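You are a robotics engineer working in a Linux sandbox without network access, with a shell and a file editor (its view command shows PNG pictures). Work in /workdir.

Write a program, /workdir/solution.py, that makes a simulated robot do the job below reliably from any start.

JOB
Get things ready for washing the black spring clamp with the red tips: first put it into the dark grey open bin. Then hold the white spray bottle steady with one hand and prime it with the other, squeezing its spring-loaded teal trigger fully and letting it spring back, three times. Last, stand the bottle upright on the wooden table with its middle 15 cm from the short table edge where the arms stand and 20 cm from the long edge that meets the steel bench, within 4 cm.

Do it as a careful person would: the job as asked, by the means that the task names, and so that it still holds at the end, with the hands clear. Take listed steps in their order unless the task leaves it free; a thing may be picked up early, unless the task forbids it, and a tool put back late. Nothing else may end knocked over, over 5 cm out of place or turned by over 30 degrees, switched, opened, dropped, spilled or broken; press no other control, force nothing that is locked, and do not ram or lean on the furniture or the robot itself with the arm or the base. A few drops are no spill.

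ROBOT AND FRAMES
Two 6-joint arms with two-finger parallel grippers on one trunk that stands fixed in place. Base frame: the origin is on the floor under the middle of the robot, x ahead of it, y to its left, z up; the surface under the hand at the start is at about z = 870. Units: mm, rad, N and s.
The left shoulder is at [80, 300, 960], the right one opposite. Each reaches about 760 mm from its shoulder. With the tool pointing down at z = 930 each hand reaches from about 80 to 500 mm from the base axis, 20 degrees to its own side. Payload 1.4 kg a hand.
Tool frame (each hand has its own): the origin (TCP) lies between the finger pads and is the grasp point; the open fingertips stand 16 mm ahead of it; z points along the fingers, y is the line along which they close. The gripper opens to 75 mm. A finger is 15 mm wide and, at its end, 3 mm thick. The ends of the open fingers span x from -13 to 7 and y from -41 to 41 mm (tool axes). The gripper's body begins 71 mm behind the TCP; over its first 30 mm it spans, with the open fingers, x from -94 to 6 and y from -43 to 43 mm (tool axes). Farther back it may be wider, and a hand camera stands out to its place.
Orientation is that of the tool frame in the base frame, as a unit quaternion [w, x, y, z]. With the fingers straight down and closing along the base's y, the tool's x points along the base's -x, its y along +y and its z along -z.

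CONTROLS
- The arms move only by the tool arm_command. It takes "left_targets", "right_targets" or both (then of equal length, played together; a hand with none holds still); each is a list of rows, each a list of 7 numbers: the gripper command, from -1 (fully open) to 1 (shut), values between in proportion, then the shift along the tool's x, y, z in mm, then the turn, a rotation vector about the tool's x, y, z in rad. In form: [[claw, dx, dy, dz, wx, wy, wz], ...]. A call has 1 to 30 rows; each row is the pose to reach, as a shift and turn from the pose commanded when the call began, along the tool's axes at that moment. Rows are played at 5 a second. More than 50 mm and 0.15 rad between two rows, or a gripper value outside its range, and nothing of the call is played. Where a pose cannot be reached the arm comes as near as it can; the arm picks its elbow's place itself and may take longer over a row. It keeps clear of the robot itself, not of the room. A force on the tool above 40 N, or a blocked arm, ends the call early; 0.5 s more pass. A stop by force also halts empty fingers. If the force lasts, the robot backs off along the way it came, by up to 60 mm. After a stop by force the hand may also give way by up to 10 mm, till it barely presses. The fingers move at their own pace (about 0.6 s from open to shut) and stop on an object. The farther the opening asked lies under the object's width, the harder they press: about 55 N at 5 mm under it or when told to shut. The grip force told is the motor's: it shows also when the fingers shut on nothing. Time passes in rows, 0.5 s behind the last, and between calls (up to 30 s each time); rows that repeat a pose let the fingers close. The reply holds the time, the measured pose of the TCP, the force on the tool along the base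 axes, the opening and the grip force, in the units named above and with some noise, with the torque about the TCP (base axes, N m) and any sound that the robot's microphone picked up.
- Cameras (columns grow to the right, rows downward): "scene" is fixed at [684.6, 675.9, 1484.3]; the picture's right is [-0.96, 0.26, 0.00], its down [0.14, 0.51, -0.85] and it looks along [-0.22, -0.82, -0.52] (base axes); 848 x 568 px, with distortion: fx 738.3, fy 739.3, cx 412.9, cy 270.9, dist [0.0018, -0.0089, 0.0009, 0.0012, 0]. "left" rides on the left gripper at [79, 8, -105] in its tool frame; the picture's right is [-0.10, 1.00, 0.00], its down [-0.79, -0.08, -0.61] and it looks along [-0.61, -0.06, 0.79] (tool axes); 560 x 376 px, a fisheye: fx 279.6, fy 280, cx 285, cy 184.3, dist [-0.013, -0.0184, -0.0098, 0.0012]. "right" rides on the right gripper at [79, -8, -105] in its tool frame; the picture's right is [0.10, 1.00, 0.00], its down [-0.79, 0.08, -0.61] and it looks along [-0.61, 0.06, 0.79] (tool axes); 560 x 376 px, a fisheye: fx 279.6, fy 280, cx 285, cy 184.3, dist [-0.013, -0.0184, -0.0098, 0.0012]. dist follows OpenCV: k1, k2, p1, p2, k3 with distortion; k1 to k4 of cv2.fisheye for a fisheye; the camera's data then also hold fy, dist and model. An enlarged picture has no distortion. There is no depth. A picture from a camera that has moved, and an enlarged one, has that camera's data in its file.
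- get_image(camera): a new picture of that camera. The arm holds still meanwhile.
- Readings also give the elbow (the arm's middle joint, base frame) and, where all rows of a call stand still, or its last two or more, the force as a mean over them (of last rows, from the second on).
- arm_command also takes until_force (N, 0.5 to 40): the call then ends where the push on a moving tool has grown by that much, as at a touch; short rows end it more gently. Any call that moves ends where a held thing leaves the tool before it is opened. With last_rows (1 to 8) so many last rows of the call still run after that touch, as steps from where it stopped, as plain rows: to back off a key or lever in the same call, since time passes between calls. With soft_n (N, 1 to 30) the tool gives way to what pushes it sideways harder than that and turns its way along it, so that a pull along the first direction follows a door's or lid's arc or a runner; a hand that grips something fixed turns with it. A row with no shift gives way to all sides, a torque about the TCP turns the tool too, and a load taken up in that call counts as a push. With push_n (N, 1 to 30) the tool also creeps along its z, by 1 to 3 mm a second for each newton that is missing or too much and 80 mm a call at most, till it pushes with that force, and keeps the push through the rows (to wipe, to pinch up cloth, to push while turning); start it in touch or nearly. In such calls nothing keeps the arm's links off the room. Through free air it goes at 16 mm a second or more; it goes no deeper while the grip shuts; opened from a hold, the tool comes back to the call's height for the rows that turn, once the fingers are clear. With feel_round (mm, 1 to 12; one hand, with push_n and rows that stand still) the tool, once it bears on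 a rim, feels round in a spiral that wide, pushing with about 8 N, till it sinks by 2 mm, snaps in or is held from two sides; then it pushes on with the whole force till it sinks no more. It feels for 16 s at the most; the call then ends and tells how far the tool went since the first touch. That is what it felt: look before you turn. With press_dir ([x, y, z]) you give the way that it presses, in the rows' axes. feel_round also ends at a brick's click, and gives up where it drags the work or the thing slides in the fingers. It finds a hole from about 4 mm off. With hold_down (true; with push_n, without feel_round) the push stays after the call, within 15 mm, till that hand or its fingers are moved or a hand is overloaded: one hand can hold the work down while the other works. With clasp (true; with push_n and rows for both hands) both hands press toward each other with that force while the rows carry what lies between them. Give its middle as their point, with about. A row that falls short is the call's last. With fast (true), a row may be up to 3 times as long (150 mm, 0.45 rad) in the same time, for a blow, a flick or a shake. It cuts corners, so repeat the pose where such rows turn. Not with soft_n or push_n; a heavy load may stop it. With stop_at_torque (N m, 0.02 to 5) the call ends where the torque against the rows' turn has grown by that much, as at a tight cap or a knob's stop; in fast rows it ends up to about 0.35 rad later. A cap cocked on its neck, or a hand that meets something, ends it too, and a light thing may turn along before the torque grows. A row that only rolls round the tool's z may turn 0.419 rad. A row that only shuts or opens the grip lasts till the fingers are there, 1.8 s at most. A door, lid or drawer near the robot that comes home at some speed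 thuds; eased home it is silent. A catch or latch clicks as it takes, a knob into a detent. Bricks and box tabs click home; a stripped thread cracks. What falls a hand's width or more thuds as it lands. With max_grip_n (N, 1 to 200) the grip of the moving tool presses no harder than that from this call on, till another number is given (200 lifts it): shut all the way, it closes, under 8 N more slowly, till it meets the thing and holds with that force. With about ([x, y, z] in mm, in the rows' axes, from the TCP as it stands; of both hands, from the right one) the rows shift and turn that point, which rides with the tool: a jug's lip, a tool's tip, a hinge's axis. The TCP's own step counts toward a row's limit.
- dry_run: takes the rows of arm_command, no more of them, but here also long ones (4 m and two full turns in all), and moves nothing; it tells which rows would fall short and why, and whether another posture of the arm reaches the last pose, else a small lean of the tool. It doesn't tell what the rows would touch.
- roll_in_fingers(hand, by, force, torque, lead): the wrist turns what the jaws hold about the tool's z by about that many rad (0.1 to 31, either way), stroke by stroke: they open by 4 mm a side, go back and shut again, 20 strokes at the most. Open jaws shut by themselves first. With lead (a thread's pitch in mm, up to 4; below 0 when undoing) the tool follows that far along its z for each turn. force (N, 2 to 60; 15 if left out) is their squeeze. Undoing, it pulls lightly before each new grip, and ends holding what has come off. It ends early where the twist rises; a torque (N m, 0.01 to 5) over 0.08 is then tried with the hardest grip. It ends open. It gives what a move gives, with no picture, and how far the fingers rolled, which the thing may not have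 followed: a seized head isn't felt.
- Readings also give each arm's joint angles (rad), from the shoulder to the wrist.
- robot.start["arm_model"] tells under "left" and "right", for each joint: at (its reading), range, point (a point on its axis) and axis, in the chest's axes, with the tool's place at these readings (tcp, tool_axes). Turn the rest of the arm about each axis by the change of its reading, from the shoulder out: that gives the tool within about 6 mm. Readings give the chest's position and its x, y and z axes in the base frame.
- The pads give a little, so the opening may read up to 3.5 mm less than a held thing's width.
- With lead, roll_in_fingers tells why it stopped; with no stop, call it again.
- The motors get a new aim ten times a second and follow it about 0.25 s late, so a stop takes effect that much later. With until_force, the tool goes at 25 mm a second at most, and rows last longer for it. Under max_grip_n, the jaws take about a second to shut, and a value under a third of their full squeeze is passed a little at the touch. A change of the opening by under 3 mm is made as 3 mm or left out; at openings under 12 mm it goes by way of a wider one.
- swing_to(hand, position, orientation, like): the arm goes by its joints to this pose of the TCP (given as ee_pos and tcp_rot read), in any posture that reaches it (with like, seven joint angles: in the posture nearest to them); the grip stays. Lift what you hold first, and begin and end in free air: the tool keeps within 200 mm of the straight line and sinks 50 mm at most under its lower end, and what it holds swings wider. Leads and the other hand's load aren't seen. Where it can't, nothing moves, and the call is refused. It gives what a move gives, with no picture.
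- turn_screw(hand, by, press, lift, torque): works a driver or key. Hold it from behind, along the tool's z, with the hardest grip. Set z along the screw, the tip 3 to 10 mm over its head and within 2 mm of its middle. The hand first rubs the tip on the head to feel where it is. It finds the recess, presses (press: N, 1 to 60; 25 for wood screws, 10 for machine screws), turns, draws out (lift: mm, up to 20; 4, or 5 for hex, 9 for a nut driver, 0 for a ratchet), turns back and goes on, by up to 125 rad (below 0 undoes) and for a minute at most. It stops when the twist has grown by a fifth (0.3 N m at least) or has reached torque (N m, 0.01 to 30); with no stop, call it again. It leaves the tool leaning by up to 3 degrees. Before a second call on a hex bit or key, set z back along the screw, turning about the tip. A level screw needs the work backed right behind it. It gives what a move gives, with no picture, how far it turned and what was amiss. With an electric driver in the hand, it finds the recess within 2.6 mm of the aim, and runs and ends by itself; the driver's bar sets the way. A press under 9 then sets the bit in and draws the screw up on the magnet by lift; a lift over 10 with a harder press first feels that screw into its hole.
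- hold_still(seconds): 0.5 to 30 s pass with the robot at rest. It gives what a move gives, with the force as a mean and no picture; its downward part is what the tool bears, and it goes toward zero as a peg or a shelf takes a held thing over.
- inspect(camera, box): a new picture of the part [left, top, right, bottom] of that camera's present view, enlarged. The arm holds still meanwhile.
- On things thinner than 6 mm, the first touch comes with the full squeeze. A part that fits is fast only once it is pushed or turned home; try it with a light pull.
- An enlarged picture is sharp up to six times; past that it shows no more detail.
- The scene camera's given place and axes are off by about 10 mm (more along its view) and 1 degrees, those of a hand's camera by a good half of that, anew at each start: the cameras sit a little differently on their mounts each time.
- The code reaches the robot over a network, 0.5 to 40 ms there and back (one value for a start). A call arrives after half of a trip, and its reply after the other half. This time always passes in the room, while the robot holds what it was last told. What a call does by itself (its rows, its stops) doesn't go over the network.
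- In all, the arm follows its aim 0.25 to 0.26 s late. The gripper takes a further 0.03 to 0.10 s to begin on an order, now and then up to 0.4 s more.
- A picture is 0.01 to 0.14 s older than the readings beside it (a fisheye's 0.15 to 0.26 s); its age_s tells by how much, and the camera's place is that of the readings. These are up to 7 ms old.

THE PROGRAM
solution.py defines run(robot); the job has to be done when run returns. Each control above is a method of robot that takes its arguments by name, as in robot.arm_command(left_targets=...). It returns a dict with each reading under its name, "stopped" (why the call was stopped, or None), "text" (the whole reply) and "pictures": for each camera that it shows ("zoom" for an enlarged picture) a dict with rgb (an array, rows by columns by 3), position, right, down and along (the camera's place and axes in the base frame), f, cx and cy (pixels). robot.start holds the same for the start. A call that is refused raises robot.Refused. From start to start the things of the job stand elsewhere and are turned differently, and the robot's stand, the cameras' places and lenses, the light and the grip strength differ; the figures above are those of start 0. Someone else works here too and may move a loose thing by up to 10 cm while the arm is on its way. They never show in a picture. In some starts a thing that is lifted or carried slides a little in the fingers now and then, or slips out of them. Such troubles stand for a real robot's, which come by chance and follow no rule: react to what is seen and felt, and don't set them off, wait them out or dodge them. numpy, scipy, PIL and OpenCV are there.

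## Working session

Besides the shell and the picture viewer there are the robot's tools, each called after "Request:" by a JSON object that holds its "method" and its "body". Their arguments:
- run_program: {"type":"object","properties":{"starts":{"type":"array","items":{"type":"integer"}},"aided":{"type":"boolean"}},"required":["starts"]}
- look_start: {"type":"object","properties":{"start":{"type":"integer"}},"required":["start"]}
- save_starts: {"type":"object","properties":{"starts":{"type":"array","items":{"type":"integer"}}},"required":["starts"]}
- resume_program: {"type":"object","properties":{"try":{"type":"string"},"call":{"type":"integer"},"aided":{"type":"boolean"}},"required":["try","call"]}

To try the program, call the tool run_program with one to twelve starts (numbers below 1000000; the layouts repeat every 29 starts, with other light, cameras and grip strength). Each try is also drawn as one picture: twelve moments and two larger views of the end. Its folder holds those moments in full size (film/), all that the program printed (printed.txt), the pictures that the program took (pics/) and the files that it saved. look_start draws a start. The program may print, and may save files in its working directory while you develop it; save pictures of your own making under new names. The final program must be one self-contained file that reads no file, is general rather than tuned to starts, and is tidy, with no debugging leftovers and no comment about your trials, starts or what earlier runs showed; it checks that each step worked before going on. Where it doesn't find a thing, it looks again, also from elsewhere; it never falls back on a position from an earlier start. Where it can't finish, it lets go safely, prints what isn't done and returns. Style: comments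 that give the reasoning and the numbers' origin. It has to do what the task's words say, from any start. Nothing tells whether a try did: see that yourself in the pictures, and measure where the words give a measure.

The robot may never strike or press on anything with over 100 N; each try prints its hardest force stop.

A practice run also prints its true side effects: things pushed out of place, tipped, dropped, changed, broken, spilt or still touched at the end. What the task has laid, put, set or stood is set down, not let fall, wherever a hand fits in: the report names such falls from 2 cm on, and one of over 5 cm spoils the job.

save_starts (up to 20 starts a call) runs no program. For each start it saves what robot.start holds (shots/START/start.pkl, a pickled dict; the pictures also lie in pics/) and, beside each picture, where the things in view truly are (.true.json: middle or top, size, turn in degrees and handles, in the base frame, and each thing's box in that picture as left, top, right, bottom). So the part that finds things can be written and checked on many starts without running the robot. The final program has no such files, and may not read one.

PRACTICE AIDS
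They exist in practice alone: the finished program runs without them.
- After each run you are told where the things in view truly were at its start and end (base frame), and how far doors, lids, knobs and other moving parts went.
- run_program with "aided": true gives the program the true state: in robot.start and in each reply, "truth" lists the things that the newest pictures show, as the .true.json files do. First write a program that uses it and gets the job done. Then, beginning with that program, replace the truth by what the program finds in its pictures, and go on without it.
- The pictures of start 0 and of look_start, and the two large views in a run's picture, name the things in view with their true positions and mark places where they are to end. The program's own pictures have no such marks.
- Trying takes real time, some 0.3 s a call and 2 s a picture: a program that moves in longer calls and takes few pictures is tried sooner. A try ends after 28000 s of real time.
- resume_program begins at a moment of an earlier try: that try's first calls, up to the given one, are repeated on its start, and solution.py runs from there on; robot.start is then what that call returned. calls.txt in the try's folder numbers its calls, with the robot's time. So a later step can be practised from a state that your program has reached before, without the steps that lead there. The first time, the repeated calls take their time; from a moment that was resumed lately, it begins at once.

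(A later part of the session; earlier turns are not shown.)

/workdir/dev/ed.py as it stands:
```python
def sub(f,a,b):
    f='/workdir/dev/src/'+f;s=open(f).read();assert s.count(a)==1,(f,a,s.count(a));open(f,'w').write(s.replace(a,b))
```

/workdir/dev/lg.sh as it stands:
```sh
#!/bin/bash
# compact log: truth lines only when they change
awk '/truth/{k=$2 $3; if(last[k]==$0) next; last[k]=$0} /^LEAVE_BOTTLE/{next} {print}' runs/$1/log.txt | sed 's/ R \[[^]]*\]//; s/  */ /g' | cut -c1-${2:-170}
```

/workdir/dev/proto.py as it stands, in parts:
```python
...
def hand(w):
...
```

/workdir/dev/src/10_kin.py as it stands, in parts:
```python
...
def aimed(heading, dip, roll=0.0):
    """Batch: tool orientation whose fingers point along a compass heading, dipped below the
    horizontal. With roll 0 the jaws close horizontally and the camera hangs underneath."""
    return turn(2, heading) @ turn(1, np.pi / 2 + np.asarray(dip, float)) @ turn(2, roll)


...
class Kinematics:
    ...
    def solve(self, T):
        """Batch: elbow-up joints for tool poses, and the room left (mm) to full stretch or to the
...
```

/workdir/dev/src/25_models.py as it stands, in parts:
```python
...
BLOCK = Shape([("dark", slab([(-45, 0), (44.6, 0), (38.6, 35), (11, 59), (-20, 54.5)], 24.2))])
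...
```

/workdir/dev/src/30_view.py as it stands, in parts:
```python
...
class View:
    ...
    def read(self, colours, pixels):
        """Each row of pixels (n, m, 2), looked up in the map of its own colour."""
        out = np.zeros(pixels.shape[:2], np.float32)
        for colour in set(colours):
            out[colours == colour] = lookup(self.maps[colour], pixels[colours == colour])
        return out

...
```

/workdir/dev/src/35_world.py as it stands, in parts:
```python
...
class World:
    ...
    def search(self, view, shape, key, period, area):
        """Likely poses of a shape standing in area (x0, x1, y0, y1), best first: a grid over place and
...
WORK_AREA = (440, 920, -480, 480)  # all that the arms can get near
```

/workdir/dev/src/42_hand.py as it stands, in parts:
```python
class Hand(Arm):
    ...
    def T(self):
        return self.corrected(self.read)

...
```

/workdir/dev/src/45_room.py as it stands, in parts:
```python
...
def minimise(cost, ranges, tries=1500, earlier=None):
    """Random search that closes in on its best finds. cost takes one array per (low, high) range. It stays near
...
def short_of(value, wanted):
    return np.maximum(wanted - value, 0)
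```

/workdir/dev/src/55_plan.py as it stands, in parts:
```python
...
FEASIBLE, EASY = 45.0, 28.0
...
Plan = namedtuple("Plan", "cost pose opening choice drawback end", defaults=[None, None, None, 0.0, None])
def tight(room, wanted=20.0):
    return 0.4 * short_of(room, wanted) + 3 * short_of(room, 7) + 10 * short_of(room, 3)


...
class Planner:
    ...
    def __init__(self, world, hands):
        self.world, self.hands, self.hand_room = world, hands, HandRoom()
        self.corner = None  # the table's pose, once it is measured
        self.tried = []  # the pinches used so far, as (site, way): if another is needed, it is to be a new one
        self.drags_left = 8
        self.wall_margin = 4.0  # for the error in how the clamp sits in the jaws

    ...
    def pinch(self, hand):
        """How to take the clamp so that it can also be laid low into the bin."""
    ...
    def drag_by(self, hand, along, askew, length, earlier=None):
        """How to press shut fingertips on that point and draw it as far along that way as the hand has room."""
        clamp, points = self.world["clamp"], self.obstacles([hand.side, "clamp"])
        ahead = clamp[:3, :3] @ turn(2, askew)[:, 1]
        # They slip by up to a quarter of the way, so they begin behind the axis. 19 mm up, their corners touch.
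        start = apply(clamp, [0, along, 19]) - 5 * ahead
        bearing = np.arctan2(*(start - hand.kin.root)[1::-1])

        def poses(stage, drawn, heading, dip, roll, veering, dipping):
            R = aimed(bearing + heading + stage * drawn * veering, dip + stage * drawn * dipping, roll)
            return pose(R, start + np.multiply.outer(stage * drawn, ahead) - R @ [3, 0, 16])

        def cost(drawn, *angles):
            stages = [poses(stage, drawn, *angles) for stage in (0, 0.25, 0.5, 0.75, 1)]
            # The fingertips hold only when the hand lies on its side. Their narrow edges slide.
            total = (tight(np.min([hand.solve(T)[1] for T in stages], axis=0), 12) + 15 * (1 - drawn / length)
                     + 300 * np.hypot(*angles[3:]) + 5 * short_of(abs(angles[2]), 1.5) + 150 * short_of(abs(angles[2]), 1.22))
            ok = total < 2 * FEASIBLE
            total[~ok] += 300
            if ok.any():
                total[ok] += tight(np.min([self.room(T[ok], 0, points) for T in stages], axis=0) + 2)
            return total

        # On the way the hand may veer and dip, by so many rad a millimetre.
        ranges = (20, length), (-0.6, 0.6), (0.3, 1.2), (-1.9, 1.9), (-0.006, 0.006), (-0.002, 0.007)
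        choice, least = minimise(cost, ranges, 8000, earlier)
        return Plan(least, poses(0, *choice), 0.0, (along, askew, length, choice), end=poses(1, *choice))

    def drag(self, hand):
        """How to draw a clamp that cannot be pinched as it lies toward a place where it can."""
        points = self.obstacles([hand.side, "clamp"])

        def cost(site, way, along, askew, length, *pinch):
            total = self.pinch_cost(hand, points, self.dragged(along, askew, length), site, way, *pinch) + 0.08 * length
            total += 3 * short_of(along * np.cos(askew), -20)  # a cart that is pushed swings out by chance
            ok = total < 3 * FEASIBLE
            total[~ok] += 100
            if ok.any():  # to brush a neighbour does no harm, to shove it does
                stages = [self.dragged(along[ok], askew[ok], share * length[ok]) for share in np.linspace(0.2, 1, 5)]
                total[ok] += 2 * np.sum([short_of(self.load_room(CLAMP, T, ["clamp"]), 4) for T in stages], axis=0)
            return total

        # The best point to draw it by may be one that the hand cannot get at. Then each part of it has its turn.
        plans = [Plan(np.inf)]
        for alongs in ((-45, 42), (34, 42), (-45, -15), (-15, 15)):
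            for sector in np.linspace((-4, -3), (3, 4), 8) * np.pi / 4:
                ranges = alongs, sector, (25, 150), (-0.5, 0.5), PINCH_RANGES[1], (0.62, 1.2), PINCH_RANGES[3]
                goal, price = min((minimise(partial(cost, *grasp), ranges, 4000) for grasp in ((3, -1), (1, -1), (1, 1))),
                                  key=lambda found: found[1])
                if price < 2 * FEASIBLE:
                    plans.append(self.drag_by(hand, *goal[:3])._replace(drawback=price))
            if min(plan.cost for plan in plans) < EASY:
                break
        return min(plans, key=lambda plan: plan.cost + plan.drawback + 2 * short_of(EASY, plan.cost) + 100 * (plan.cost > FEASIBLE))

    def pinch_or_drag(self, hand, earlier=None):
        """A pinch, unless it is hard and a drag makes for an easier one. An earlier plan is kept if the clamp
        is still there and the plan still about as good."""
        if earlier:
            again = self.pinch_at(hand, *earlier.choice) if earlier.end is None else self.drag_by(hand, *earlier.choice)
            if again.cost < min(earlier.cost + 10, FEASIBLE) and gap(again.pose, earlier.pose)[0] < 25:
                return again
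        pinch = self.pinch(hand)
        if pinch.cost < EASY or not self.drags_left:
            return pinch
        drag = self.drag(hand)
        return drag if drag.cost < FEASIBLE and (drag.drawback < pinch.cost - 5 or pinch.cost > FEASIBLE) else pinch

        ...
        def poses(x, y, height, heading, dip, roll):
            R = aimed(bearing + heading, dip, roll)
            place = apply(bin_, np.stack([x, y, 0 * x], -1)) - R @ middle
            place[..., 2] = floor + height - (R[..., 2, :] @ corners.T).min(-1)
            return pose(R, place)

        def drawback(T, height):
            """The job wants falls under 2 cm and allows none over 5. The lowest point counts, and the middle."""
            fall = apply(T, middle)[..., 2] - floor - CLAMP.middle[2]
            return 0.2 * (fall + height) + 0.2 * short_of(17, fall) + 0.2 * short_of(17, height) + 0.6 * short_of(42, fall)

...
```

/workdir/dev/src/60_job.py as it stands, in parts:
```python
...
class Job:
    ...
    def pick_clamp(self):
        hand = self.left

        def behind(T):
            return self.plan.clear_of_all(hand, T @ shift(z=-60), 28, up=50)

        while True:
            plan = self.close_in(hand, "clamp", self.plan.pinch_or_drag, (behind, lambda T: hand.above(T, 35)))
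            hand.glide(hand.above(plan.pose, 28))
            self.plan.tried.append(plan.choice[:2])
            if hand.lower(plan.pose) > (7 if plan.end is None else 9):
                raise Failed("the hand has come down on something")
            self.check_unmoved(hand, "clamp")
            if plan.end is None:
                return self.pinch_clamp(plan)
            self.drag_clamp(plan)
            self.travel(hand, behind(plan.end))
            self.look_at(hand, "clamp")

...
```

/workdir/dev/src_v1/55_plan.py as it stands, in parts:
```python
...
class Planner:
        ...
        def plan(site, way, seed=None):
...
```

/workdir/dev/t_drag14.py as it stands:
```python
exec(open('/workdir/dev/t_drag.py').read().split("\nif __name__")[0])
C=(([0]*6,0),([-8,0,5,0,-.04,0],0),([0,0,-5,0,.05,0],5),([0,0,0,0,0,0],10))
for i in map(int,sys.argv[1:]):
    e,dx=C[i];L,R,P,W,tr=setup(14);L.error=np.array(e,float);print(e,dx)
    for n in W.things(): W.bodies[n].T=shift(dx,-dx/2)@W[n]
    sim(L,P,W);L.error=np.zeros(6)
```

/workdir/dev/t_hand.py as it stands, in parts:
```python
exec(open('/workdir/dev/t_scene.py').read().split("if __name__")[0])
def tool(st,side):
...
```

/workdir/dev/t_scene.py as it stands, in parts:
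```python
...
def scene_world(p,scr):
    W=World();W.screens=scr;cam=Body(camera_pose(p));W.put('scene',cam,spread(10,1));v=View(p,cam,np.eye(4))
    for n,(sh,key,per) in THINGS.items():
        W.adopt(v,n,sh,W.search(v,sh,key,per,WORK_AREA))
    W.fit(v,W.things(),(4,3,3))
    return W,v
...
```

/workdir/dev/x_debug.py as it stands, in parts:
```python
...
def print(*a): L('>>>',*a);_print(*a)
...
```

```bash
cd /workdir; export OMP_NUM_THREADS=1; sed -n '/def total(x)/,/^$/p' dev/src/45_room.py | head -3;  python3 - <<'EOF'
exec(open('dev/ed.py').read())
sub('55_plan.py','''        def cost(drawn, *angles):
            stages = [poses(stage, drawn, *angles) for stage in (0, 0.25, 0.5, 0.75, 1)]
            # The fingertips hold only when the hand lies on its side. Their narrow edges slide.
            total = (tight(np.min([hand.solve(T)[1] for T in stages], axis=0), 12) + 15 * (1 - drawn / length)
''','''        def drawback(drawn):
            return 25 * (1 - drawn / length)

        def cost(drawn, *angles):
            stages = [poses(stage, drawn, *angles) for stage in (0, 0.25, 0.5, 0.75, 1)]
            # The fingertips hold only when the hand lies on its side. Their narrow edges slide.
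            total = (tight(np.min([hand.solve(T)[1] for T in stages], axis=0), 12) + drawback(drawn)
''')
sub('55_plan.py','''        ranges = (20, length), (-0.6, 0.6), (0.3, 1.2), (-1.9, 1.9), (-0.006, 0.006), (-0.002, 0.007)
        choice, least = minimise(cost, ranges, 8000, earlier)
        return Plan(least, poses(0, *choice), 0.0, (along, askew, length, choice), end=poses(1, *choice))
''','''        searches = [((20, length), (-0.7, 0.7), (0.25, 1.2), rolls, (-0.006, 0.006), (-0.002, 0.007))
                    for rolls in ((-1.9, -1.0), (1.0, 1.9)) if earlier is None or earlier[3] * rolls[0] > 0]
        choice, least = min((minimise(cost, ranges, 5000, earlier) for ranges in searches), key=lambda found: found[1])
        return Plan(least - drawback(choice[0]), poses(0, *choice), 0.0, (along, askew, length, choice), drawback(choice[0]), poses(1, *choice))
''')
sub('55_plan.py','''                    plans.append(self.drag_by(hand, *goal[:3])._replace(drawback=price))
            if min(plan.cost for plan in plans) < EASY:''','''                    plan = self.drag_by(hand, *goal[:3])
                    plans.append(plan._replace(drawback=plan.drawback + price))
            if min(plan.cost + plan.drawback for plan in plans) < 2 * EASY:''')
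sub('55_plan.py',' + 2 * short_of(EASY, plan.cost) + 100',' + 100')
sub('55_plan.py','((-45, 42), (34, 42), (-45, -15), (-15, 15))','((-45, 42), (34, 42), (-45, 10))')
EOF
sed -n '/^def minimise/,/^class\|^def [a-l]/p' dev/src/45_room.py | tail -22
timeout 570 python3 dev/t_drag14.py 1 0 > /tmp/a.txt & timeout 570 python3 dev/t_drag14.py 3 2 > /tmp/b.txt; wait; cat /tmp/a.txt /tmp/b.txt
```

```text
    def total(x):
        return cost(*x.T) + (0 if earlier is None else 15 * np.linalg.norm((x - earlier) / (high - low), axis=1))

    random = np.random.default_rng(0)
    low, high = np.array(ranges, float).T

    def total(x):
        return cost(*x.T) + (0 if earlier is None else 15 * np.linalg.norm((x - earlier) / (high - low), axis=1))

    x = random.uniform(low, high, (tries, len(low)))
    if earlier is not None:
        x[0] = earlier
    c = total(x)
    for shrink in np.linspace(1, 0, 4 + len(low)):
        best = np.argsort(c)[:int(8 + 32 * shrink)]
        # Steps along the difference of two good finds follow a narrow valley, as random ones do not.
        a, b, d = x[random.choice(best, (3, 200))]
        noise = random.normal(0, 0.005 + 0.1 * shrink ** 2, a.shape) * (high - low)
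        new = np.clip(a + random.uniform(0, 1, (200, 1)) * (b - d) + random.uniform(0, 1, (200, 1)) * noise, low, high)
        x, c = np.vstack([x[best], new]), np.r_[c[best], total(new)]
    return x[c.argmin()], cost(*x[[c.argmin()]].T)[0]


def short_of(value, wanted):
    return np.maximum(wanted - value, 0)
[-8, 0, 5, 0, -0.04, 0] 0
   (806, 223, -3) pinch 963 (0, -1) [46  8 29] room 34 0s
     drag along 30 askew 103 len 135 drawn 20 cost 14+57 [-4 22 75] [2 6] 38s
   (792, 220, 2) pinch 659 (1, -1) [46  8 29] room 40 0s
     drag along 42 askew 35 len 147 drawn 31 cost 20+64 [ 4 27 81] [10  2] 45s
   (780, 241, 7) pinch 381 (3, -1) [46  8 29] room 40 0s
     drag along 42 askew 117 len 102 drawn 21 cost 19+57 [14 27 79] [0 6] 51s
   (770, 232, 13) pinch 190 (3, -1) [45  6 29] room 32 0s
     drag along 42 askew 17 len 122 drawn 21 cost 18+68 [18 27 75] [ 7 -1] 67s
   (762, 248, 15) pinch 190 (1, -1) [46  0 29] room 26 0s
     drag along 42 askew 15 len 104 drawn 104 cost 18+46 [-32  17 -70] [-1  4] 71s
   (721, 325, 22) pinch 121 (3, -1) [26  8 34] room 4 1s
     drag along -21 askew -18 len 26 drawn 26 cost 10+33 [-37  19 -85] [4 1] 45s
   (719, 347, 23) pinch 30 (3, -1) [33  7 38] room 5 1s
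     drag along -20 askew -10 len 25 drawn 25 cost 0+32 [-30  28 -85] [0 0] 56s
   (714, 368, 24) pinch 28 (2, -1) [34  8 38] room 4 1s
[0, 0, 0, 0, 0, 0] 0
   (806, 223, -3) pinch 839 (0, -1) [46  8 29] room 34 0s
     drag along 40 askew 103 len 146 drawn 23 cost 8+51 [ 2 23 80] [1 8] 37s
   (792, 220, 4) pinch 480 (3, -1) [46  8 29] room 40 0s
     drag along 42 askew 32 len 144 drawn 26 cost 9+59 [ 6 31 83] [9 1] 47s
   (782, 238, 8) pinch 251 (3, -1) [46  8 29] room 40 0s
     drag along 38 askew 115 len 107 drawn 20 cost 14+53 [11 30 74] [3 3] 45s
   (771, 229, 13) pinch 190 (3, -1) [43  1 29] room 32 0s
[0, 0, 0, 0, 0, 0] 10
   (816, 218, -3) pinch 970 (0, -1) [46  8 29] room 34 0s
     drag along 40 askew 103 len 142 drawn 20 cost 20+57 [ 1 20 81] [0 8] 37s
   (804, 215, 3) pinch 663 (3, -1) [46  8 29] room 40 0s
     drag along 41 askew 37 len 150 drawn 20 cost 19+64 [ 2 27 79] [6 2] 48s
   (795, 228, 6) pinch 458 (3, -1) [46  8 29] room 40 0s
     drag along 42 askew 30 len 130 drawn 20 cost 19+61 [13 26 83] [ 7 -1] 46s
   (787, 242, 9) pinch 287 (3, -1) [46  8 29] room 40 0s
     drag along 34 askew 135 len 78 drawn 22 cost 23+91 [14 28 73] [2 1] 53s
   (779, 228, 14) pinch 190 (1, -1) [46  7 29] room 31 0s
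     drag along 40 askew 15 len 119 drawn 21 cost 18+66 [19 26 70] [4 2] 63s
   (771, 243, 16) pinch 190 (0, -1) [46  4 30] room 25 0s
     drag along 42 askew 14 len 105 drawn 104 cost 18+46 [-32  17 -70] [-2  3] 71s
   (731, 322, 22) pinch 108 (3, -1) [28  6 35] room 5 1s
     drag along -21 askew -18 len 40 drawn 40 cost 6+34 [-37  20 -84] [5 2] 47s
   (728, 355, 24) pinch 28 (2, -1) [34  8 38] room 7 2s
     drag along 42 askew 118 len 26 drawn 26 cost 0+23 [-26  43  87] [0 0] 58s
   (720, 340, 32) pinch 19 (3, -1) [27  3 39] room 4 1s
[0, 0, -5, 0, 0.05, 0] 5
   (811, 220, -3) pinch 881 (0, -1) [46  8 29] room 34 0s
     drag along 36 askew 104 len 146 drawn 24 cost 11+52 [ 1 23 80] [3 8] 35s
   (795, 217, 4) pinch 501 (3, -1) [46  8 29] room 40 0s
     drag along 42 askew 31 len 143 drawn 21 cost 9+61 [ 5 30 81] [7 0] 43s
   (787, 232, 7) pinch 318 (3, -1) [46  8 29] room 40 0s
     drag along 42 askew 28 len 125 drawn 21 cost 18+60 [16 27 85] [6 1] 50s
   (779, 247, 10) pinch 190 (3, -1) [45  8 29] room 40 0s
```

```bash
cd /workdir; for r in 034_start5 034_start24 039_start53 040_start53 040_start43; do echo $r; dev/lg.sh $r 150 | awk '/ drag /{d=$0} /^DRAG_CLAMP/{print d; f=1} f&&/look.*left clamp/{n=split($0,a,"["); print "      ->",a[n]; f=0}'; done 2>&1
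```

```text
034_start5
 drag 1+0 [646 201 903|61 -1 154] [635 169 903|61 -1 154] along 16 askew -4 len 34 drawn 34
      -> 649 184 870|163 -0 -0]
 drag 0+0 [635 153 903|49 -3 156] [613 139 904|48 -3 157] along 36 askew -40 len 27 drawn 27
      -> 636 169 870|159 -0 -0]
034_start24
 drag 1+0 [683 228 901|-120 3 -138] [641 241 903|-123 2 -149] along 42 askew -98 len 46 drawn 46
      -> 650 203 870|164 0 -0]
 drag 15+0 [651 211 901|-135 2 -135] [625 224 901|-142 2 -140] along 1 askew -98 len 86 drawn 32
      -> 627 211 870|173 0 -0]
039_start53
 drag 1+0 [679 232 902|-107 -3 -144] [626 316 904|-93 -2 -159] along 27 askew -137 len 103 drawn 103
      -> 626 341 870|178 0 0]
 drag 0+0 [614 379 901|-93 -2 -139] [646 436 901|-93 -2 -139] along -38 askew 152 len 65 drawn 65
      -> 645 362 870|176 0 -0]
 drag 0+0 [643 406 903|-78 -9 -154] [559 453 903|-78 -9 -154] along -43 askew -116 len 96 drawn 96
      -> 607 392 870|-173 0 -0]
040_start53
 drag 2+0 [680 235 901|-103 -8 -144] [631 323 903|-93 -6 -157] along 26 askew -140 len 103 drawn 103
      -> 635 346 870|174 0 0]
 drag 0+0 [629 333 904|-80 -5 -159] [617 372 904|-80 -5 -159] along 13 askew -157 len 41 drawn 41
      -> 622 384 870|173 0 -0]
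040_start43
 drag 22+0 [806 247 895|89 3 113] [779 277 897|104 3 118] along 30 askew 45 len 150 drawn 45
      -> 796 245 870|3 -0 0]
 drag 29+0 [785 278 896|103 7 117] [761 260 898|108 7 122] along 36 askew 121 len 115 drawn 31
      -> 785 239 870|10 -0 0]
 drag 40+0 [773 263 899|103 22 127] [720 253 902|105 18 141] along 29 askew 90 len 62 drawn 56
      -> 749 237 870|26 -0 0]
 drag 12+0 [738 246 901|-83 13 -138] [689 184 903|-95 11 -147] along 8 askew 116 len 83 drawn 83
      -> 706 185 870|15 -0 0]
```

```bash
cd /workdir; export OMP_NUM_THREADS=1; grep -A4 "^def aimed" dev/src/10_kin.py; cat > /tmp/r.py <<'EOF'
exec(open('/workdir/dev/lib.py').read())
for e in ([61,-1,154],[-120,3,-138],[-135,2,-135],[-107,-3,-144],[-93,-2,-139],[-78,-9,-154],[-80,-5,-159],[89,3,113],[103,7,117],[103,22,127],[105,18,141],[-83,13,-138],[-95,11,-147]):
    R=Rotation.from_euler('ZYX',e,degrees=True).as_matrix();z=R[:,2];h=np.arctan2(z[1],z[0]);d=np.arcsin(-z[2])
    M=aimed(h,d).T@R;print(e,'head %.0f dip %.0f roll %.0f'%tuple(np.degrees([h,d,np.arctan2(M[1,0],M[0,0])])), 'x_z %.2f y_z %.2f'%(R[2,0],R[2,1]))
EOF
python3 /tmp/r.py
```

```text
def aimed(heading, dip, roll=0.0):
    """Batch: tool orientation whose fingers point along a compass heading, dipped below the
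    horizontal. With roll 0 the jaws close horizontally and the camera hangs underneath."""
    return turn(2, heading) @ turn(1, np.pi / 2 + np.asarray(dip, float)) @ turn(2, roll)

[61, -1, 154] head -27 dip 64 roll 92 x_z 0.02 y_z 0.44
[-120, 3, -138] head -27 dip 48 roll -86 x_z -0.05 y_z -0.67
[-135, 2, -135] head -43 dip 45 roll -87 x_z -0.03 y_z -0.71
[-107, -3, -144] head -21 dip 54 roll -95 x_z 0.05 y_z -0.59
[-93, -2, -139] head -5 dip 49 roll -93 x_z 0.03 y_z -0.66
[-78, -9, -154] head -6 dip 63 roll -110 x_z 0.16 y_z -0.43
[-80, -5, -159] head -3 dip 68 roll -104 x_z 0.09 y_z -0.36
[89, 3, 113] head -2 dip 23 roll 87 x_z -0.05 y_z 0.92
[103, 7, 117] head 9 dip 27 roll 82 x_z -0.12 y_z 0.88
[103, 22, 127] head -3 dip 34 roll 63 x_z -0.37 y_z 0.74
[105, 18, 141] head -6 dip 48 roll 63 x_z -0.31 y_z 0.60
[-83, 13, -138] head 21 dip 46 roll -71 x_z -0.22 y_z -0.65
[-95, 11, -147] head 11 dip 55 roll -70 x_z -0.19 y_z -0.53
```

```bash
cd /workdir; export OMP_NUM_THREADS=1; python3 - <<'EOF'
exec(open('dev/ed.py').read())
sub('55_plan.py','150 * short_of(abs(angles[2]), 1.22))','100 * short_of(abs(angles[2]), 1.08))')
sub('55_plan.py','((-1.9, -1.0), (1.0, 1.9))','((-1.9, -0.95), (0.95, 1.9))')
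EOF
timeout 570 python3 dev/t_drag14.py 1 0 > /tmp/a.txt & timeout 570 python3 dev/t_drag14.py 3 2 > /tmp/b.txt; wait; cat /tmp/a.txt /tmp/b.txt
```

```text
[-8, 0, 5, 0, -0.04, 0] 0
   (806, 223, -3) pinch 963 (0, -1) [46  8 29] room 34 0s
     drag along 30 askew 103 len 135 drawn 22 cost 20+57 [-4 21 76] [2 7] 33s
   (791, 220, 2) pinch 630 (2, -1) [46  8 29] room 40 0s
     drag along 42 askew 36 len 148 drawn 20 cost 16+67 [ 4 28 80] [7 1] 39s
   (783, 233, 6) pinch 434 (3, -1) [46  8 29] room 40 0s
     drag along 42 askew 33 len 131 drawn 20 cost 19+65 [12 27 80] [7 0] 38s
   (774, 247, 9) pinch 249 (3, -1) [46  8 29] room 40 0s
     drag along 38 askew 118 len 81 drawn 22 cost 18+59 [16 26 77] [3 3] 47s
   (763, 236, 15) pinch 190 (2, -1) [45  6 32] room 25 0s
     drag along 24 askew 107 len 134 drawn 134 cost 22+46 [ 0 35 58] [-46  19] 57s
   (678, 181, 45) pinch 28 (3, -1) [-16   8  47] room -1 2s
[0, 0, 0, 0, 0, 0] 0
   (806, 223, -3) pinch 839 (0, -1) [46  8 29] room 34 0s
     drag along 40 askew 103 len 146 drawn 27 cost 9+51 [ 2 23 80] [3 8] 37s
   (789, 219, 5) pinch 410 (3, -1) [46  8 29] room 40 0s
     drag along 38 askew 95 len 124 drawn 115 cost 20+30 [-5 31 62] [-4 26] 18s
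   (714, 211, 39) pinch 22 (2, -1) [ 8  8 44] room 5 1s
[0, 0, 0, 0, 0, 0] 10
   (816, 218, -3) pinch 970 (0, -1) [46  8 29] room 34 0s
     drag along 40 askew 103 len 142 drawn 21 cost 22+56 [ 0 20 78] [2 8] 31s
   (803, 215, 3) pinch 638 (3, -1) [46  8 29] room 40 0s
     drag along 7 askew 98 len 150 drawn 150 cost 35+44 [-19  24  55] [-21  35] 42s
   (679, 190, 15) pinch 24 (1, -1) [13  8 44] room -0 1s
[0, 0, -5, 0, 0.05, 0] 5
   (811, 220, -3) pinch 881 (0, -1) [46  8 29] room 34 0s
     drag along 36 askew 104 len 146 drawn 22 cost 10+53 [ 1 23 79] [1 8] 38s
   (796, 217, 3) pinch 539 (3, -1) [46  8 29] room 40 0s
     drag along 36 askew 96 len 124 drawn 114 cost 25+32 [-7 29 60] [-4 22] 45s
   (720, 208, 36) pinch 27 (2, -1) [11  8 42] room 4 1s
```

```bash
cd /workdir; export OMP_NUM_THREADS=1; python3 - <<'EOF'
exec(open('dev/ed.py').read())
sub('55_plan.py','''        if pinch.cost < EASY or not self.drags_left:
            return pinch
        drag = self.drag(hand)
        return drag if drag.cost < FEASIBLE and (drag.drawback < pinch.cost - 5 or pinch.cost > FEASIBLE) else pinch''','''        hardness = pinch.cost + 3 * len(self.tried)
        if hardness < EASY or not self.drags_left:
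            return pinch
        drag = self.drag(hand)
        return drag if drag.cost < FEASIBLE and (drag.drawback < hardness - 5 or pinch.cost > FEASIBLE) else pinch''')
sub('55_plan.py','self.drags_left = 8','self.drags_left = 10')
sub('60_job.py','''            self.plan.tried.append(plan.choice[:2])
''','''            if plan.end is None:
                self.plan.tried.append(plan.choice[:2])
''')
s=open('dev/t_scene.py').read().replace('W.search(v,sh,key,per,WORK_AREA))','W.search(v,sh,key,per,WORK_AREA),.75 if sh is BLOCK else .5,20)');open('dev/t_scene.py','w').write(s)
EOF
python3 dev/t_scene.py $(seq 0 19) > /tmp/a.txt & python3 dev/t_scene.py $(seq 20 39) 43 > /tmp/b.txt; wait; cat /tmp/a.txt /tmp/b.txt | awk '{bad=0; if($0~/MISSING/)bad=1; n=split($0,p,"|"); for(i=2;i<=n;i++){split(p[i],q,"[ ,%]+"); if(q[3]^2+q[4]^2>64||q[5]^2>36||q[6]<65)bad=1}; if(bad)print; else ok++} END{print ok,"ok"}'; dev/build.sh
```

```text
0 off [-5. 12.] | bo -1,-3,-1 96% | bi -1,1,0 98% | tu 2,-0,0 90% | bl 0,2,-0 99% | bl MISSING | cl 1,0,0 93%  6.4s
1 off [ -5. -10.] | bo -1,-0,-1 91% | bi -1,1,-0 91% | tu 1,-2,0 92% | bl 0,2,-0 100% | bl MISSING | cl 0,0,-1 91%  6.6s
6 off [22.  6.] | bo 6,-6,2 82% | bi 1,-2,0 96% | tu 0,2,1 98% | bl -5,3,1 100% | bl MISSING | cl -2,0,1 88%  9.1s
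7 off [ 15. -10.] | bo 0,-3,1 92% | bi -1,-1,-0 97% | tu 1,0,-0 98% | bl -0,2,0 100% | bl MISSING | cl 0,0,0 87%  7.8s
13 off [19. -1.] | bo 4,-5,1 90% | bi 0,-2,1 98% | tu 0,2,0 98% | bl -2,0,-1 100% | bl MISSING | cl -0,0,1 91%  7.2s
18 off [32. -7.] | bo -8,-4,-1 97% | bi -6,-2,-1 99% | tu 2,-1,-1 100% | bl -1,2,-0 98% | bl 3,1,-1 99% | cl 1,1,-1 90%  6.1s
19 off [  2. -16.] | bo -4,-7,-1 79% | bi -3,-0,-2 97% | tu 1,-1,-1 98% | bl 1,2,-1 99% | bl -1,4,-0 100% | cl 1,0,-1 86%  8.2s
20 off [5. 1.] | bo 0,-4,0 94% | bi -2,0,-0 98% | tu 1,-0,-0 88% | bl -1,1,-0 100% | bl MISSING | cl 0,0,-0 83%  7.1s
21 off [-13. -13.] | bo -5,-10,-1 95% | bi -3,-0,-2 98% | tu 2,-2,-1 98% | bl 2,1,-1 97% | bl -1,2,-1 99% | cl 1,0,-1 92%  7.4s
23 off [21. -4.] | bo 4,-10,1 91% | bi -1,-5,0 87% | tu 2,1,1 99% | bl -2,3,1 100% | bl MISSING | cl 0,0,0 92%  8.5s
25 off [-13.  23.] | bo 4,-8,1 97% | bi 2,-4,-0 71% | tu 1,3,2 97% | bl -2,-1,1 100% | bl -1,4,0 96% | cl -1,1,1 90%  6.3s
28 off [  4. -15.] | bo -1,-3,-0 94% | bi -3,1,0 99% | tu 1,0,-0 96% | bl 0,0,-1 100% | bl MISSING | cl 0,-1,1 95%  7.8s
32 off [-17.  -3.] | bo -7,-6,-2 88% | bi -4,1,-1 97% | tu 1,-2,-1 97% | bl -0,3,-1 99% | bl 3,0,-0 96% | cl 0,-0,-1 93%  6.7s
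35 off [ 4. -3.] | bo 3,-4,1 91% | bi -0,-1,0 99% | tu 1,1,1 98% | bl -2,2,1 100% | bl MISSING | cl 0,0,1 85%  7.6s
36 off [  5. -21.] | bo 0,-5,1 76% | bi -1,-2,-1 90% | tu 1,0,0 98% | bl -1,2,0 100% | bl MISSING | cl 0,0,-0 92%  8.5s
43 off [21. -1.] | bo 3,-8,1 91% | bi -4,-2,-3 81% | tu 2,1,0 98% | bl -2,0,0 100% | bl -1,2,1 99% | cl 1,-0,1 91%  8.5s
25 ok
built
```

Request:
{"method": "run_program", "body": {"starts": [43,14,72], "aided": true}}

```text
start 43: the program ran to its end; ended at 581 s after 171 calls; force stops 0; side effects: none; picture: runs/042_start43/film.png
truly, at the start (base frame, mm): spring clamp middle [806.0, 223.0, 879.0], turned -3.0 degrees; parts bin middle [613.0, 85.0, 910.0], turned -170.0 degrees; spray bottle middle [768.0, -20.0, 1005.0], turned 0.0 degrees; spray bottle trigger middle [731.0, -20.0, 1095.0], turned to -0.0 degrees (shut 0.0, open 20.0); work table middle [2100.0, 240.0, 435.0], turned 0.0 degrees; hold-down block middle [660.0, 288.0, 900.0], turned 10.0 degrees; routing jig middle [670.0, 655.0, 895.0], turned -2.0 degrees
truly, at the end (base frame, mm): spring clamp middle [608.0, 65.0, 883.0], turned 100.0 degrees; parts bin middle [605.0, 79.0, 910.0], turned -168.0 degrees; spray bottle middle [690.0, -100.0, 1005.0], turned 4.0 degrees; spray bottle trigger middle [654.0, -103.0, 1095.0], turned to -0.0 degrees (shut 0.0, open 20.0); work table middle [2100.0, 240.0, 435.0], turned 0.0 degrees; hold-down block middle [639.0, 291.0, 900.0], turned -1.0 degrees
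truly, parts that move: spray bottle trigger turns from 0 (shut) to 20 (open) degrees: -0 at the start, -0 to 20 on the way, -0 at the end
Done: the clamp is in the bin, and the bottle is primed and stands in its place.

start 14: the program ran to its end; ended at 565 s after 162 calls; force stops 0; side effects: none; picture: runs/042_start14/film.png
truly, at the start (base frame, mm): spring clamp middle [806.0, 223.0, 879.0], turned -3.0 degrees; parts bin middle [613.0, 85.0, 910.0], turned -170.0 degrees; spray bottle middle [768.0, -20.0, 1005.0], turned 0.0 degrees; spray bottle trigger middle [731.0, -20.0, 1095.0], turned to -0.0 degrees (shut 0.0, open 20.0); work table middle [2100.0, 240.0, 435.0], turned 0.0 degrees; hold-down block middle [660.0, 288.0, 900.0], turned 10.0 degrees
truly, at the end (base frame, mm): spring clamp middle [624.0, 91.0, 883.0], turned 23.0 degrees; parts bin middle [613.0, 87.0, 910.0], turned -170.0 degrees; spray bottle middle [688.0, -99.0, 1005.0], turned 5.0 degrees; spray bottle trigger middle [652.0, -102.0, 1095.0], turned to -0.0 degrees (shut 0.0, open 20.0); work table middle [2100.0, 240.0, 435.0], turned 0.0 degrees; hold-down block middle [651.0, 286.0, 900.0], turned 5.0 degrees
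truly, parts that move: spray bottle trigger turns from 0 (shut) to 20 (open) degrees: -0 at the start, -0 to 20 on the way, -0 at the end
Trouble: stopped in row 1 (left hand): the held thing left the tool; the commanded pose is now the measured one.
Done: the clamp is in the bin, and the bottle is primed and stands in its place.

start 72: the program ran to its end; ended at 783 s after 217 calls; force stops 0; side effects: none; picture: runs/042_start72/film.png
truly, at the start (base frame, mm): spring clamp middle [806.0, 223.0, 879.0], turned -3.0 degrees; parts bin middle [613.0, 85.0, 910.0], turned -170.0 degrees; spray bottle middle [768.0, -20.0, 1005.0], turned 0.0 degrees; spray bottle trigger middle [731.0, -20.0, 1095.0], turned to -0.0 degrees (shut 0.0, open 20.0); work table middle [2100.0, 240.0, 435.0], turned 0.0 degrees; hold-down block middle [660.0, 288.0, 900.0], turned 10.0 degrees
truly, at the end (base frame, mm): spring clamp middle [607.0, 72.0, 883.0], turned 102.0 degrees; parts bin middle [599.0, 70.0, 910.0], turned -166.0 degrees; spray bottle middle [683.0, -99.0, 1005.0], turned 3.0 degrees; spray bottle trigger middle [646.0, -101.0, 1095.0], turned to -0.0 degrees (shut 0.0, open 20.0); work table middle [2100.0, 240.0, 435.0], turned 0.0 degrees; hold-down block middle [660.0, 288.0, 900.0], turned 10.0 degrees
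truly, parts that move: spray bottle trigger turns from 0 (shut) to 20 (open) degrees: -0 at the start, -0 to 20 on the way, -0 at the end
Trouble: the hand has come down on something.
Trouble: the hand has come down on something.
Trouble: stopped in row 12 (right hand): the held thing left the tool; the commanded pose is now the measured one.
Done: the clamp is in the bin, and the bottle is primed and stands in its place.
```

```bash
cd /workdir; dev/lg.sh 042_start72 165 | grep -v "truth\| grip \[" | awk '/^LAY_CLAMP/{exit} /^PICK_CLAMP/{p=1} p' | cut -c1-165 | head -120
```

```text
PICK_CLAMP
 drag 11+57 [802 263 895|89 12 112] [784 259 897|92 11 119] along 31 askew 104 len 141 drawn 20
 l #10 move 255 [746 270 1010|88 12 104] miss [-0.2 1.1 2.6] [ 0.1 -0.3 0.5] F [ 2. -0. 3.] w 74.9
 look 4 left clamp bo 86/35 bi 63/132 tu 93/289 bl 100/40 cl 94/196 err [-0.9 6.7 2.8] [-0.6 -0.9 0.4] [810 232 870|-2 0 0]
 drag 9+21 [801 263 896|90 12 113] [783 258 897|93 11 120] along 31 askew 104 len 141 drawn 20
 l #13 move 94 [803 262 932|89 12 110] miss [-0.4 -0.7 1.1] [-0.2 -0.2 -0.1] F [-9. 1. 1.] w 0.0
 look 5 left clamp tu 97/270 bl? 83/24 cl 89/168 err [1.7 8.7 0.8] [-1.4 -0.9 0.5] [810 231 870|-2 -0 0]
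 drag 8+21 [802 262 896|90 12 113] [783 257 897|92 11 120] along 31 askew 104 len 141 drawn 20
 l #15 move 6 [804 261 925|89 12 110] miss [ 0.6 -0.8 1.2] [ 0.1 -0.4 0.1] F [ 5. -1. -1.] w 0.0
 l #16 move 6 [802 261 919|90 12 111] miss [-0.7 0. -2.5] [0.1 0.5 0. ] F [ 0. 0. -2.] w 0.0
 l #17 move 23 [801 260 896|90 12 113] miss [ 0.7 -1.3 1.7] [ 0. 0.1 -0.1] F [-7. 2. 2.] w 0.0
 look 6 left clamp tu 79/270 bl? 91/24 cl 90/65 err [ 3. 11.6 1. ] [-1.6 -0.6 1.1] [811 230 870|-2 -0 0]
DRAG_CLAMP
 r #19 hop 20 [783 258 899|93 11 120] w 0.0
 l #20 move 37 [783 256 936|92 12 117] miss [ -2.8 -1.5 -12.8] [-0. 1.5 0. ] F [ 8. -1. -2.] w 0.0
 l #21 move 64 [732 261 975|92 12 115] miss [ 0.5 -0.1 -1.5] [-0. 0. 0.2] F [ 8. -1. 0.] w 0.0
 look 7 left clamp bo? 0/3 bi 98/149 tu 88/276 bl 100/83 cl 94/191 err [-0.4 10.7 0.3] [-1.3 -0.7 0.6] [805 231 870|0 -0 0]
 NEW clamp [805 231 870|0 -0 0]
 drag 13+54 [795 265 896|93 14 115] [777 261 898|95 13 122] along 34 askew 100 len 132 drawn 20
 l #23 move 15 [740 268 980|91 15 111] miss [-2. -0.4 -1.1] [-0.2 0.7 -0.1] F [-7. 0. -1.] w 0.0
 look 8 left clamp bo 93/27 bi 100/125 tu 89/286 bl 99/60 cl 92/190 err [-1.1 7. 1.2] [-0.8 -0.9 0.5] [804 232 870|-0 -0 0]
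 drag 13+21 [795 265 896|93 14 115] [776 261 898|94 14 122] along 34 askew 100 len 132 drawn 20
 l #25 move 74 [797 264 935|92 15 112] miss [ 0.1 -1.4 3.4] [-0.2 -0.4 -0.1] F [-10. 1. -0.] w 0.0
 look 9 left clamp bi 97/35 tu 98/273 bl 97/31 cl 92/181 err [0.2 8.8 1.1] [-1.2 -0.7 0.3] [805 231 870|0 -0 0]
 drag 12+21 [795 264 896|92 12 114] [777 260 898|95 11 121] along 34 askew 100 len 132 drawn 20
 l #27 move 11 [798 265 924|92 12 112] miss [ 0.8 0.7 -0.1] [-0.2 -0.2 -0.2] F [-2. 1. 1.] w 0.0
 l #28 move 27 [796 263 897|92 12 114] miss [-0.2 -1.4 -1.3] [0.3 0.3 0.1] F [-7. 2. 1.] w 0.0
 look 10 left clamp tu 86/269 bl 66/27 bl? 19/11 cl 94/57 err [ 2.1 11.8 0.8] [-1.4 -0.4 1.2] [806 229 870|0 -0 0]
DRAG_CLAMP
 r #30 hop 22 [777 261 899|96 11 121] w 0.0
 l #31 move 39 [777 260 938|95 12 118] miss [ -2.2 -1.6 -10.8] [ 0.2 1.4 -0.1] F [ 4. -1. -1.] w 0.0
 l #32 move 65 [726 260 978|94 12 117] miss [ 0.1 -1.5 -0. ] [ 0.1 0.3 -0.1] F [ 8. -1. -0.] w 0.0
 look 11 left clamp bo? 50/10 bi 99/157 tu 83/271 bl 100/88 cl 96/189 err [-0.2 11.1 -0.1] [-1.4 -0.8 0.7] [799 230 870|4 -0 0]
 drag 34+35 [788 256 898|90 28 121] [685 233 903|91 18 149] along 23 askew 98 len 124 drawn 111
 l #34 move 18 [737 271 977|88 28 116] miss [-1. 0.7 2. ] [-0.1 -0.2 0.1] F [-7. 1. -1.] w 0.0
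 look 12 left clamp bo 76/79 bi 99/236 tu 99/190 bl 95/58 cl 97/181 err [-1.4 6.1 0.7] [-0.9 -0.8 1.2] [799 230 870|5 -0 0]
 drag 29+2 [788 256 898|90 29 121] [682 231 903|92 18 149] along 23 askew 98 len 124 drawn 114
 l #36 move 68 [790 255 936|88 29 117] miss [-0.2 -1. 3.1] [ 0. -0.4 -0.1] F [-10. 2. 0.] w 0.0
 look 13 left clamp bo 56/41 bi 100/72 tu 97/248 bl 97/31 cl 89/177 err [ 0.4 13.1 1.7] [-0.5 -0.2 -0.1] [799 230 870|3 -0 0]
 drag 27+2 [789 255 898|90 28 121] [680 234 903|94 17 150] along 23 askew 98 len 124 drawn 116
 l #38 move 7 [792 256 933|88 28 118] miss [0.6 0.6 7.3] [-0.2 -0.6 -0. ] F [-2. 0. 2.] w 0.0
 l #39 move 13 [791 253 920|88 28 120] miss [-0.4 -2.5 -8.8] [-0.1 0.9 -0.3] F [-4. 1. 0.] w 0.0
 l #40 move 8 [792 255 928|89 28 119] miss [-0.2 0. -0.6] [-0.1 0.4 0.1] F [-4. 0. -1.] w 0.0
 l #41 move 13 [791 255 915|89 28 120] miss [ 0.2 0. -1.2] [ 0. -0.2 -0. ] F [-0. -0. 1.] w 0.0
>>> Trouble: the hand has come down on something.
RECOVER
 l #42 move 80 [791 255 995|86 28 113] miss [-0.5 0.2 -5.5] [-0. 0.7 0.2] F [-0. -0. -2.] w 0.0
 look 14 scene None bo 95/355 bi 98/381 tu 96/117 bl 100/78 bl 94/33 cl 90/144 
 l #44 move 385 [410 300 1030|-180 16 180] miss [-0.8 -0. -0.4] [ 0. -0.1 0.1] F [ 4. -1. 2.] w 0.0
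 r #45 move 4 [408 -299 1032|-180 16 180] miss [-2.1 1. 2. ] [ 0.1 -0.1 0.2] F [ 1. -1. 1.] w 0.0
 look 15 scene None bo 96/356 bi 98/380 tu 97/116 bl 100/97 bl 98/82 cl 93/144 
BIN_CLAMP
PICK_CLAMP
 drag 13+52 [789 266 897|93 11 119] [771 260 898|99 10 122] along 37 askew 97 len 124 drawn 20
 l #47 move 333 [738 268 973|92 11 115] miss [ 0. 0.3 -2.2] [0.2 0.4 0.1] F [-5. 1. 0.] w 0.0
 look 16 left clamp bo? 0/2 bi 98/119 tu 88/281 bl 97/77 cl 95/189 err [ 1. 10.5 1.5] [-1.5 -0.6 0.2] [800 228 870|4 -0 0]
 drag 17+21 [789 264 897|93 10 118] [769 259 898|100 9 122] along 37 askew 97 len 124 drawn 21
 l #49 move 69 [792 265 931|93 10 115] miss [ 1. 1.1 -0.4] [ 0.1 -0. 0.3] F [-7. -1. -0.] w 0.0
 look 17 left clamp bi 92/26 tu 85/271 bl 78/41 cl 96/155 err [1.8 7.8 0.5] [-1.4 -0.6 -0.1] [800 229 870|4 -0 0]
 drag 16+21 [789 264 897|93 9 119] [770 259 898|100 9 123] along 37 askew 97 len 124 drawn 20
 l #51 move 6 [792 264 925|92 10 117] miss [ 0.9 -0.6 -0.4] [-0. -0. -0.2] F [-0. -0. 0.] w 0.0
 l #52 move 9 [789 264 916|93 10 118] miss [-0.6 0.2 -2.3] [-0.3 0.4 -0.1] F [ 1. -0. 1.] w 0.0
 l #53 move 19 [788 264 897|93 10 119] miss [-0. 0.1 2.1] [-0.2 -0.5 0.1] F [-7. 0. 1.] w 0.0
 look 18 left clamp tu 89/295 bl 54/35 bl? 0/5 cl 97/63 err [2. 8.2 0. ] [-1.6 -0.7 0.3] [800 229 870|4 -0 0]
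DRAG_CLAMP
 r #55 hop 19 [770 259 898|101 9 123] w 0.0
 l #56 move 42 [772 259 941|100 10 120] miss [-0.3 0.3 -7.4] [ 0.1 0.9 -0. ] F [-1. 0. -2.] w 0.0
 l #57 move 64 [720 255 979|100 11 119] miss [ 0.2 0. -1. ] [ 0.1 0.4 -0.1] F [ 8. -1. 0.] w 0.0
 look 19 left clamp bo? 0/2 bi 100/150 tu 81/260 bl 77/94 cl 93/193 err [ 1.2 10.4 -0.6] [-1.6 -0.9 0.4] [796 229 870|8 -0 0]
 NEW clamp [796 229 870|8 -0 0]
 drag 12+59 [779 263 897|98 8 119] [762 284 898|108 8 121] along 42 askew 30 len 146 drawn 30
 l #59 move 10 [728 260 978|97 10 115] miss [-0.1 -0.7 2.6] [ 0. -0.1 -0. ] F [-2. -0. 2.] w 0.0
 look 20 left clamp bi 98/124 tu 81/267 bl 82/79 cl 96/192 err [0.4 7.5 0.7] [-1.8 -1.1 0.3] [796 229 870|8 -0 0]
 drag 12+20 [779 263 897|97 8 119] [762 285 898|108 8 120] along 42 askew 30 len 146 drawn 30
 l #61 move 70 [783 263 938|97 9 115] miss [ 1.3 -0.1 6.2] [-0.3 -0.7 -0.2] F [ 2. -1. 1.] w 0.0
 look 21 left clamp bi 98/45 tu 83/267 bl 99/47 cl 96/170 err [ 1.7 8.5 -0.1] [-1.6 -0.9 0.1] [796 229 870|8 -0 0]
 drag 11+20 [779 263 897|97 8 118] [762 285 897|108 8 120] along 42 askew 30 len 146 drawn 30
 l #63 move 14 [781 263 924|97 9 116] miss [-0.7 -0.4 -0.8] [0. 0.2 0.2] F [ 6. -0. 0.] w 0.0
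 l #64 move 26 [779 262 898|97 9 118] miss [ 0. -0.3 0.3] [-0.3 -0.5 0. ] F [-5. 1. 1.] w 0.0
 look 22 left clamp tu 86/280 bl? 73/24 bl 89/39 cl 94/59 err [ 1.1 12.4 -0.3] [-1.4 -0.8 0.6] [795 230 870|7 -0 0]
DRAG_CLAMP
 r #66 hop 21 [762 281 897|108 8 120] w 0.0
 l #67 move 44 [763 282 941|107 10 117] miss [-1.5 1.2 -5.8] [0.1 0.6 0.1] F [ 3. -2. -1.] w 0.0
 l #68 move 62 [712 273 974|108 10 116] miss [-0.2 -0.2 -2.2] [0.2 0.3 0.3] F [ 7. -1. -1.] w 0.0
 look 23 left clamp bi 98/113 tu 80/240 bl 83/109 bl 99/74 cl 93/190 err [ 0.7 11.3 -0.5] [-1.5 -1.1 0.4] [793 234 870|9 -0 0]
 NEW clamp [793 234 870|9 -0 0]
 drag 11+58 [776 267 897|99 8 119] [763 282 898|107 8 120] along 42 askew 29 len 141 drawn 21
 l #70 move 16 [724 262 977|99 9 115] miss [-0.5 -0.4 0.4] [ 0.1 -0.3 -0.2] F [0. 0. 2.] w 0.0
 look 24 left clamp bi 100/124 tu 81/264 bl 80/87 cl 94/194 err [-0.4 8.1 0.8] [-1.7 -1. 0.3] [793 234 870|10 -0 0]
 drag 9+21 [776 267 897|99 7 120] [763 282 898|106 7 121] along 42 askew 29 len 141 drawn 21
 l #72 move 70 [777 267 934|99 8 117] miss [-0.8 -0.4 1.5] [-0.1 -0.2 -0.1] F [-10. 1. -0.] w 0.0
 look 25 left clamp bi 98/42 tu 85/263 bl 94/39 bl 97/34 cl 98/154 err [ 0.4 8.4 -0.1] [-1.5 -1.1 0.6] [793 234 870|9 -0 0]
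 drag 9+21 [775 267 897|99 8 120] [763 282 898|106 8 121] along 42 askew 29 len 141 drawn 21
 l #74 move 11 [777 267 922|99 9 118] miss [-0.7 -0.2 -3.3] [-0.2 0.5 -0.2] F [-7. 1. -0.] w 0.0
 l #75 move 24 [777 267 898|99 8 120] miss [1.7 0.4 2.2] [-0.2 -0.4 0.1] F [-4. 1. 1.] w 0.0
 look 26 left clamp tu 82/291 bl 72/27 bl 93/43 cl 96/64 err [ 0.2 9.3 -0.3] [-1.5 -0.9 0.4] [792 234 870|9 -0 0]
DRAG_CLAMP
 r #77 hop 16 [764 278 898|106 8 121] w 0.0
 l #78 move 43 [764 277 941|106 9 118] miss [-2.2 -0.2 -6.9] [-0.1 1.1 0.1] F [14. -3. -1.] w 0.0
 l #79 move 61 [714 272 975|106 10 117] miss [ 0.9 0.2 -2.4] [-0.1 0.4 -0.1] F [ 7. -1. -0.] w 0.0
 look 27 left clamp bi 99/113 tu 82/244 bl 90/108 bl 99/72 cl 96/187 err [ 0.1 11.6 -0.4] [-1.5 -1.1 0.6] [792 237 870|10 -0 0]
 NEW clamp [792 237 870|10 -0 0]
 drag 29+33 [780 258 898|93 28 124] [684 231 902|92 20 146] along 19 askew 95 len 109 drawn 103
 l #81 move 17 [730 271 975|91 29 119] miss [-0. 0.3 -2.4] [-0.1 0.1 -0. ] F [ 5. -1. -1.] w 0.0
 look 28 left clamp bo 70/78 bi 94/227 tu 97/210 bl 91/71 cl 95/186 err [-1.7 8.1 0.7] [-1. -0.4 0.3] [791 237 870|10 -0 0]
 drag 28+0 [779 258 898|92 28 124] [680 230 903|96 18 149] along 19 askew 95 len 109 drawn 108
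 l #83 move 66 [783 259 938|91 28 120] miss [1.2 0.6 4.2] [ 0.3 -0.3 0. ] F [-9. 1. 0.] w 0.0
 look 29 left clamp bo 61/36 bi 99/72 tu 96/286 bl 60/39 cl 93/176 err [-0.1 13.2 1.1] [-0.9 -0.3 0.3] [791 237 870|10 -0 0]
 drag 25+1 [780 258 899|93 28 125] [684 232 903|95 19 148] along 19 askew 95 len 109 drawn 104
 l #85 move 9 [783 259 931|92 28 122] miss [0.6 1.7 4. ] [ 0.1 -0.3 0.1] F [-7. 1. -0.] w 0.0
 l #86 move 9 [782 255 922|92 29 122] miss [-0.2 -2.8 -2.1] [-0.4 -0. -0. ] F [-6. 1. 1.] w 0.0
 l #87 move 3 [784 257 922|92 29 122] miss [ 0.9 -0.4 -2.1] [-0. -0.2 -0. ] F [-2. 0. 1.] w 0.0
 l #88 move 3 [782 258 920|92 28 122] miss [-0.3 0.3 -4.7] [0.1 0.1 0. ] F [ 5. -0. 0.] w 0.0
 l #89 move 18 [780 257 902|93 28 125] miss [ 0.5 -0.3 8.2] [-0.1 -0.2 -0.1] F [ 8. -1. 0.] w 0.0
 look 30 scene None bo 97/356 bi 95/379 tu 97/117 bl 100/29 bl 96/54 cl 100/72 
 look 31 left clamp tu 90/289 bl? 34/30 bl? 43/26 cl 91/56 err [ 0.9 12.9 0.8] [-1.4 0.2 0.3] [793 237 870|10 -0 0]
DRAG_CLAMP
 r #93 hop 103 [682 232 903|95 19 149] w 0.0
 l #94 move 52 [686 231 955|93 20 144] miss [ 2. -0.7 2. ] [ 0.3 -0.5 -0. ] F [ 7. -2. 1.] w 0.0
 l #95 move 62 [652 246 1004|93 20 143] miss [ 1.3 -0.2 3.3] [-0.2 -0.5 -0.3] F [ 8. -1. 2.] w 0.0
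```

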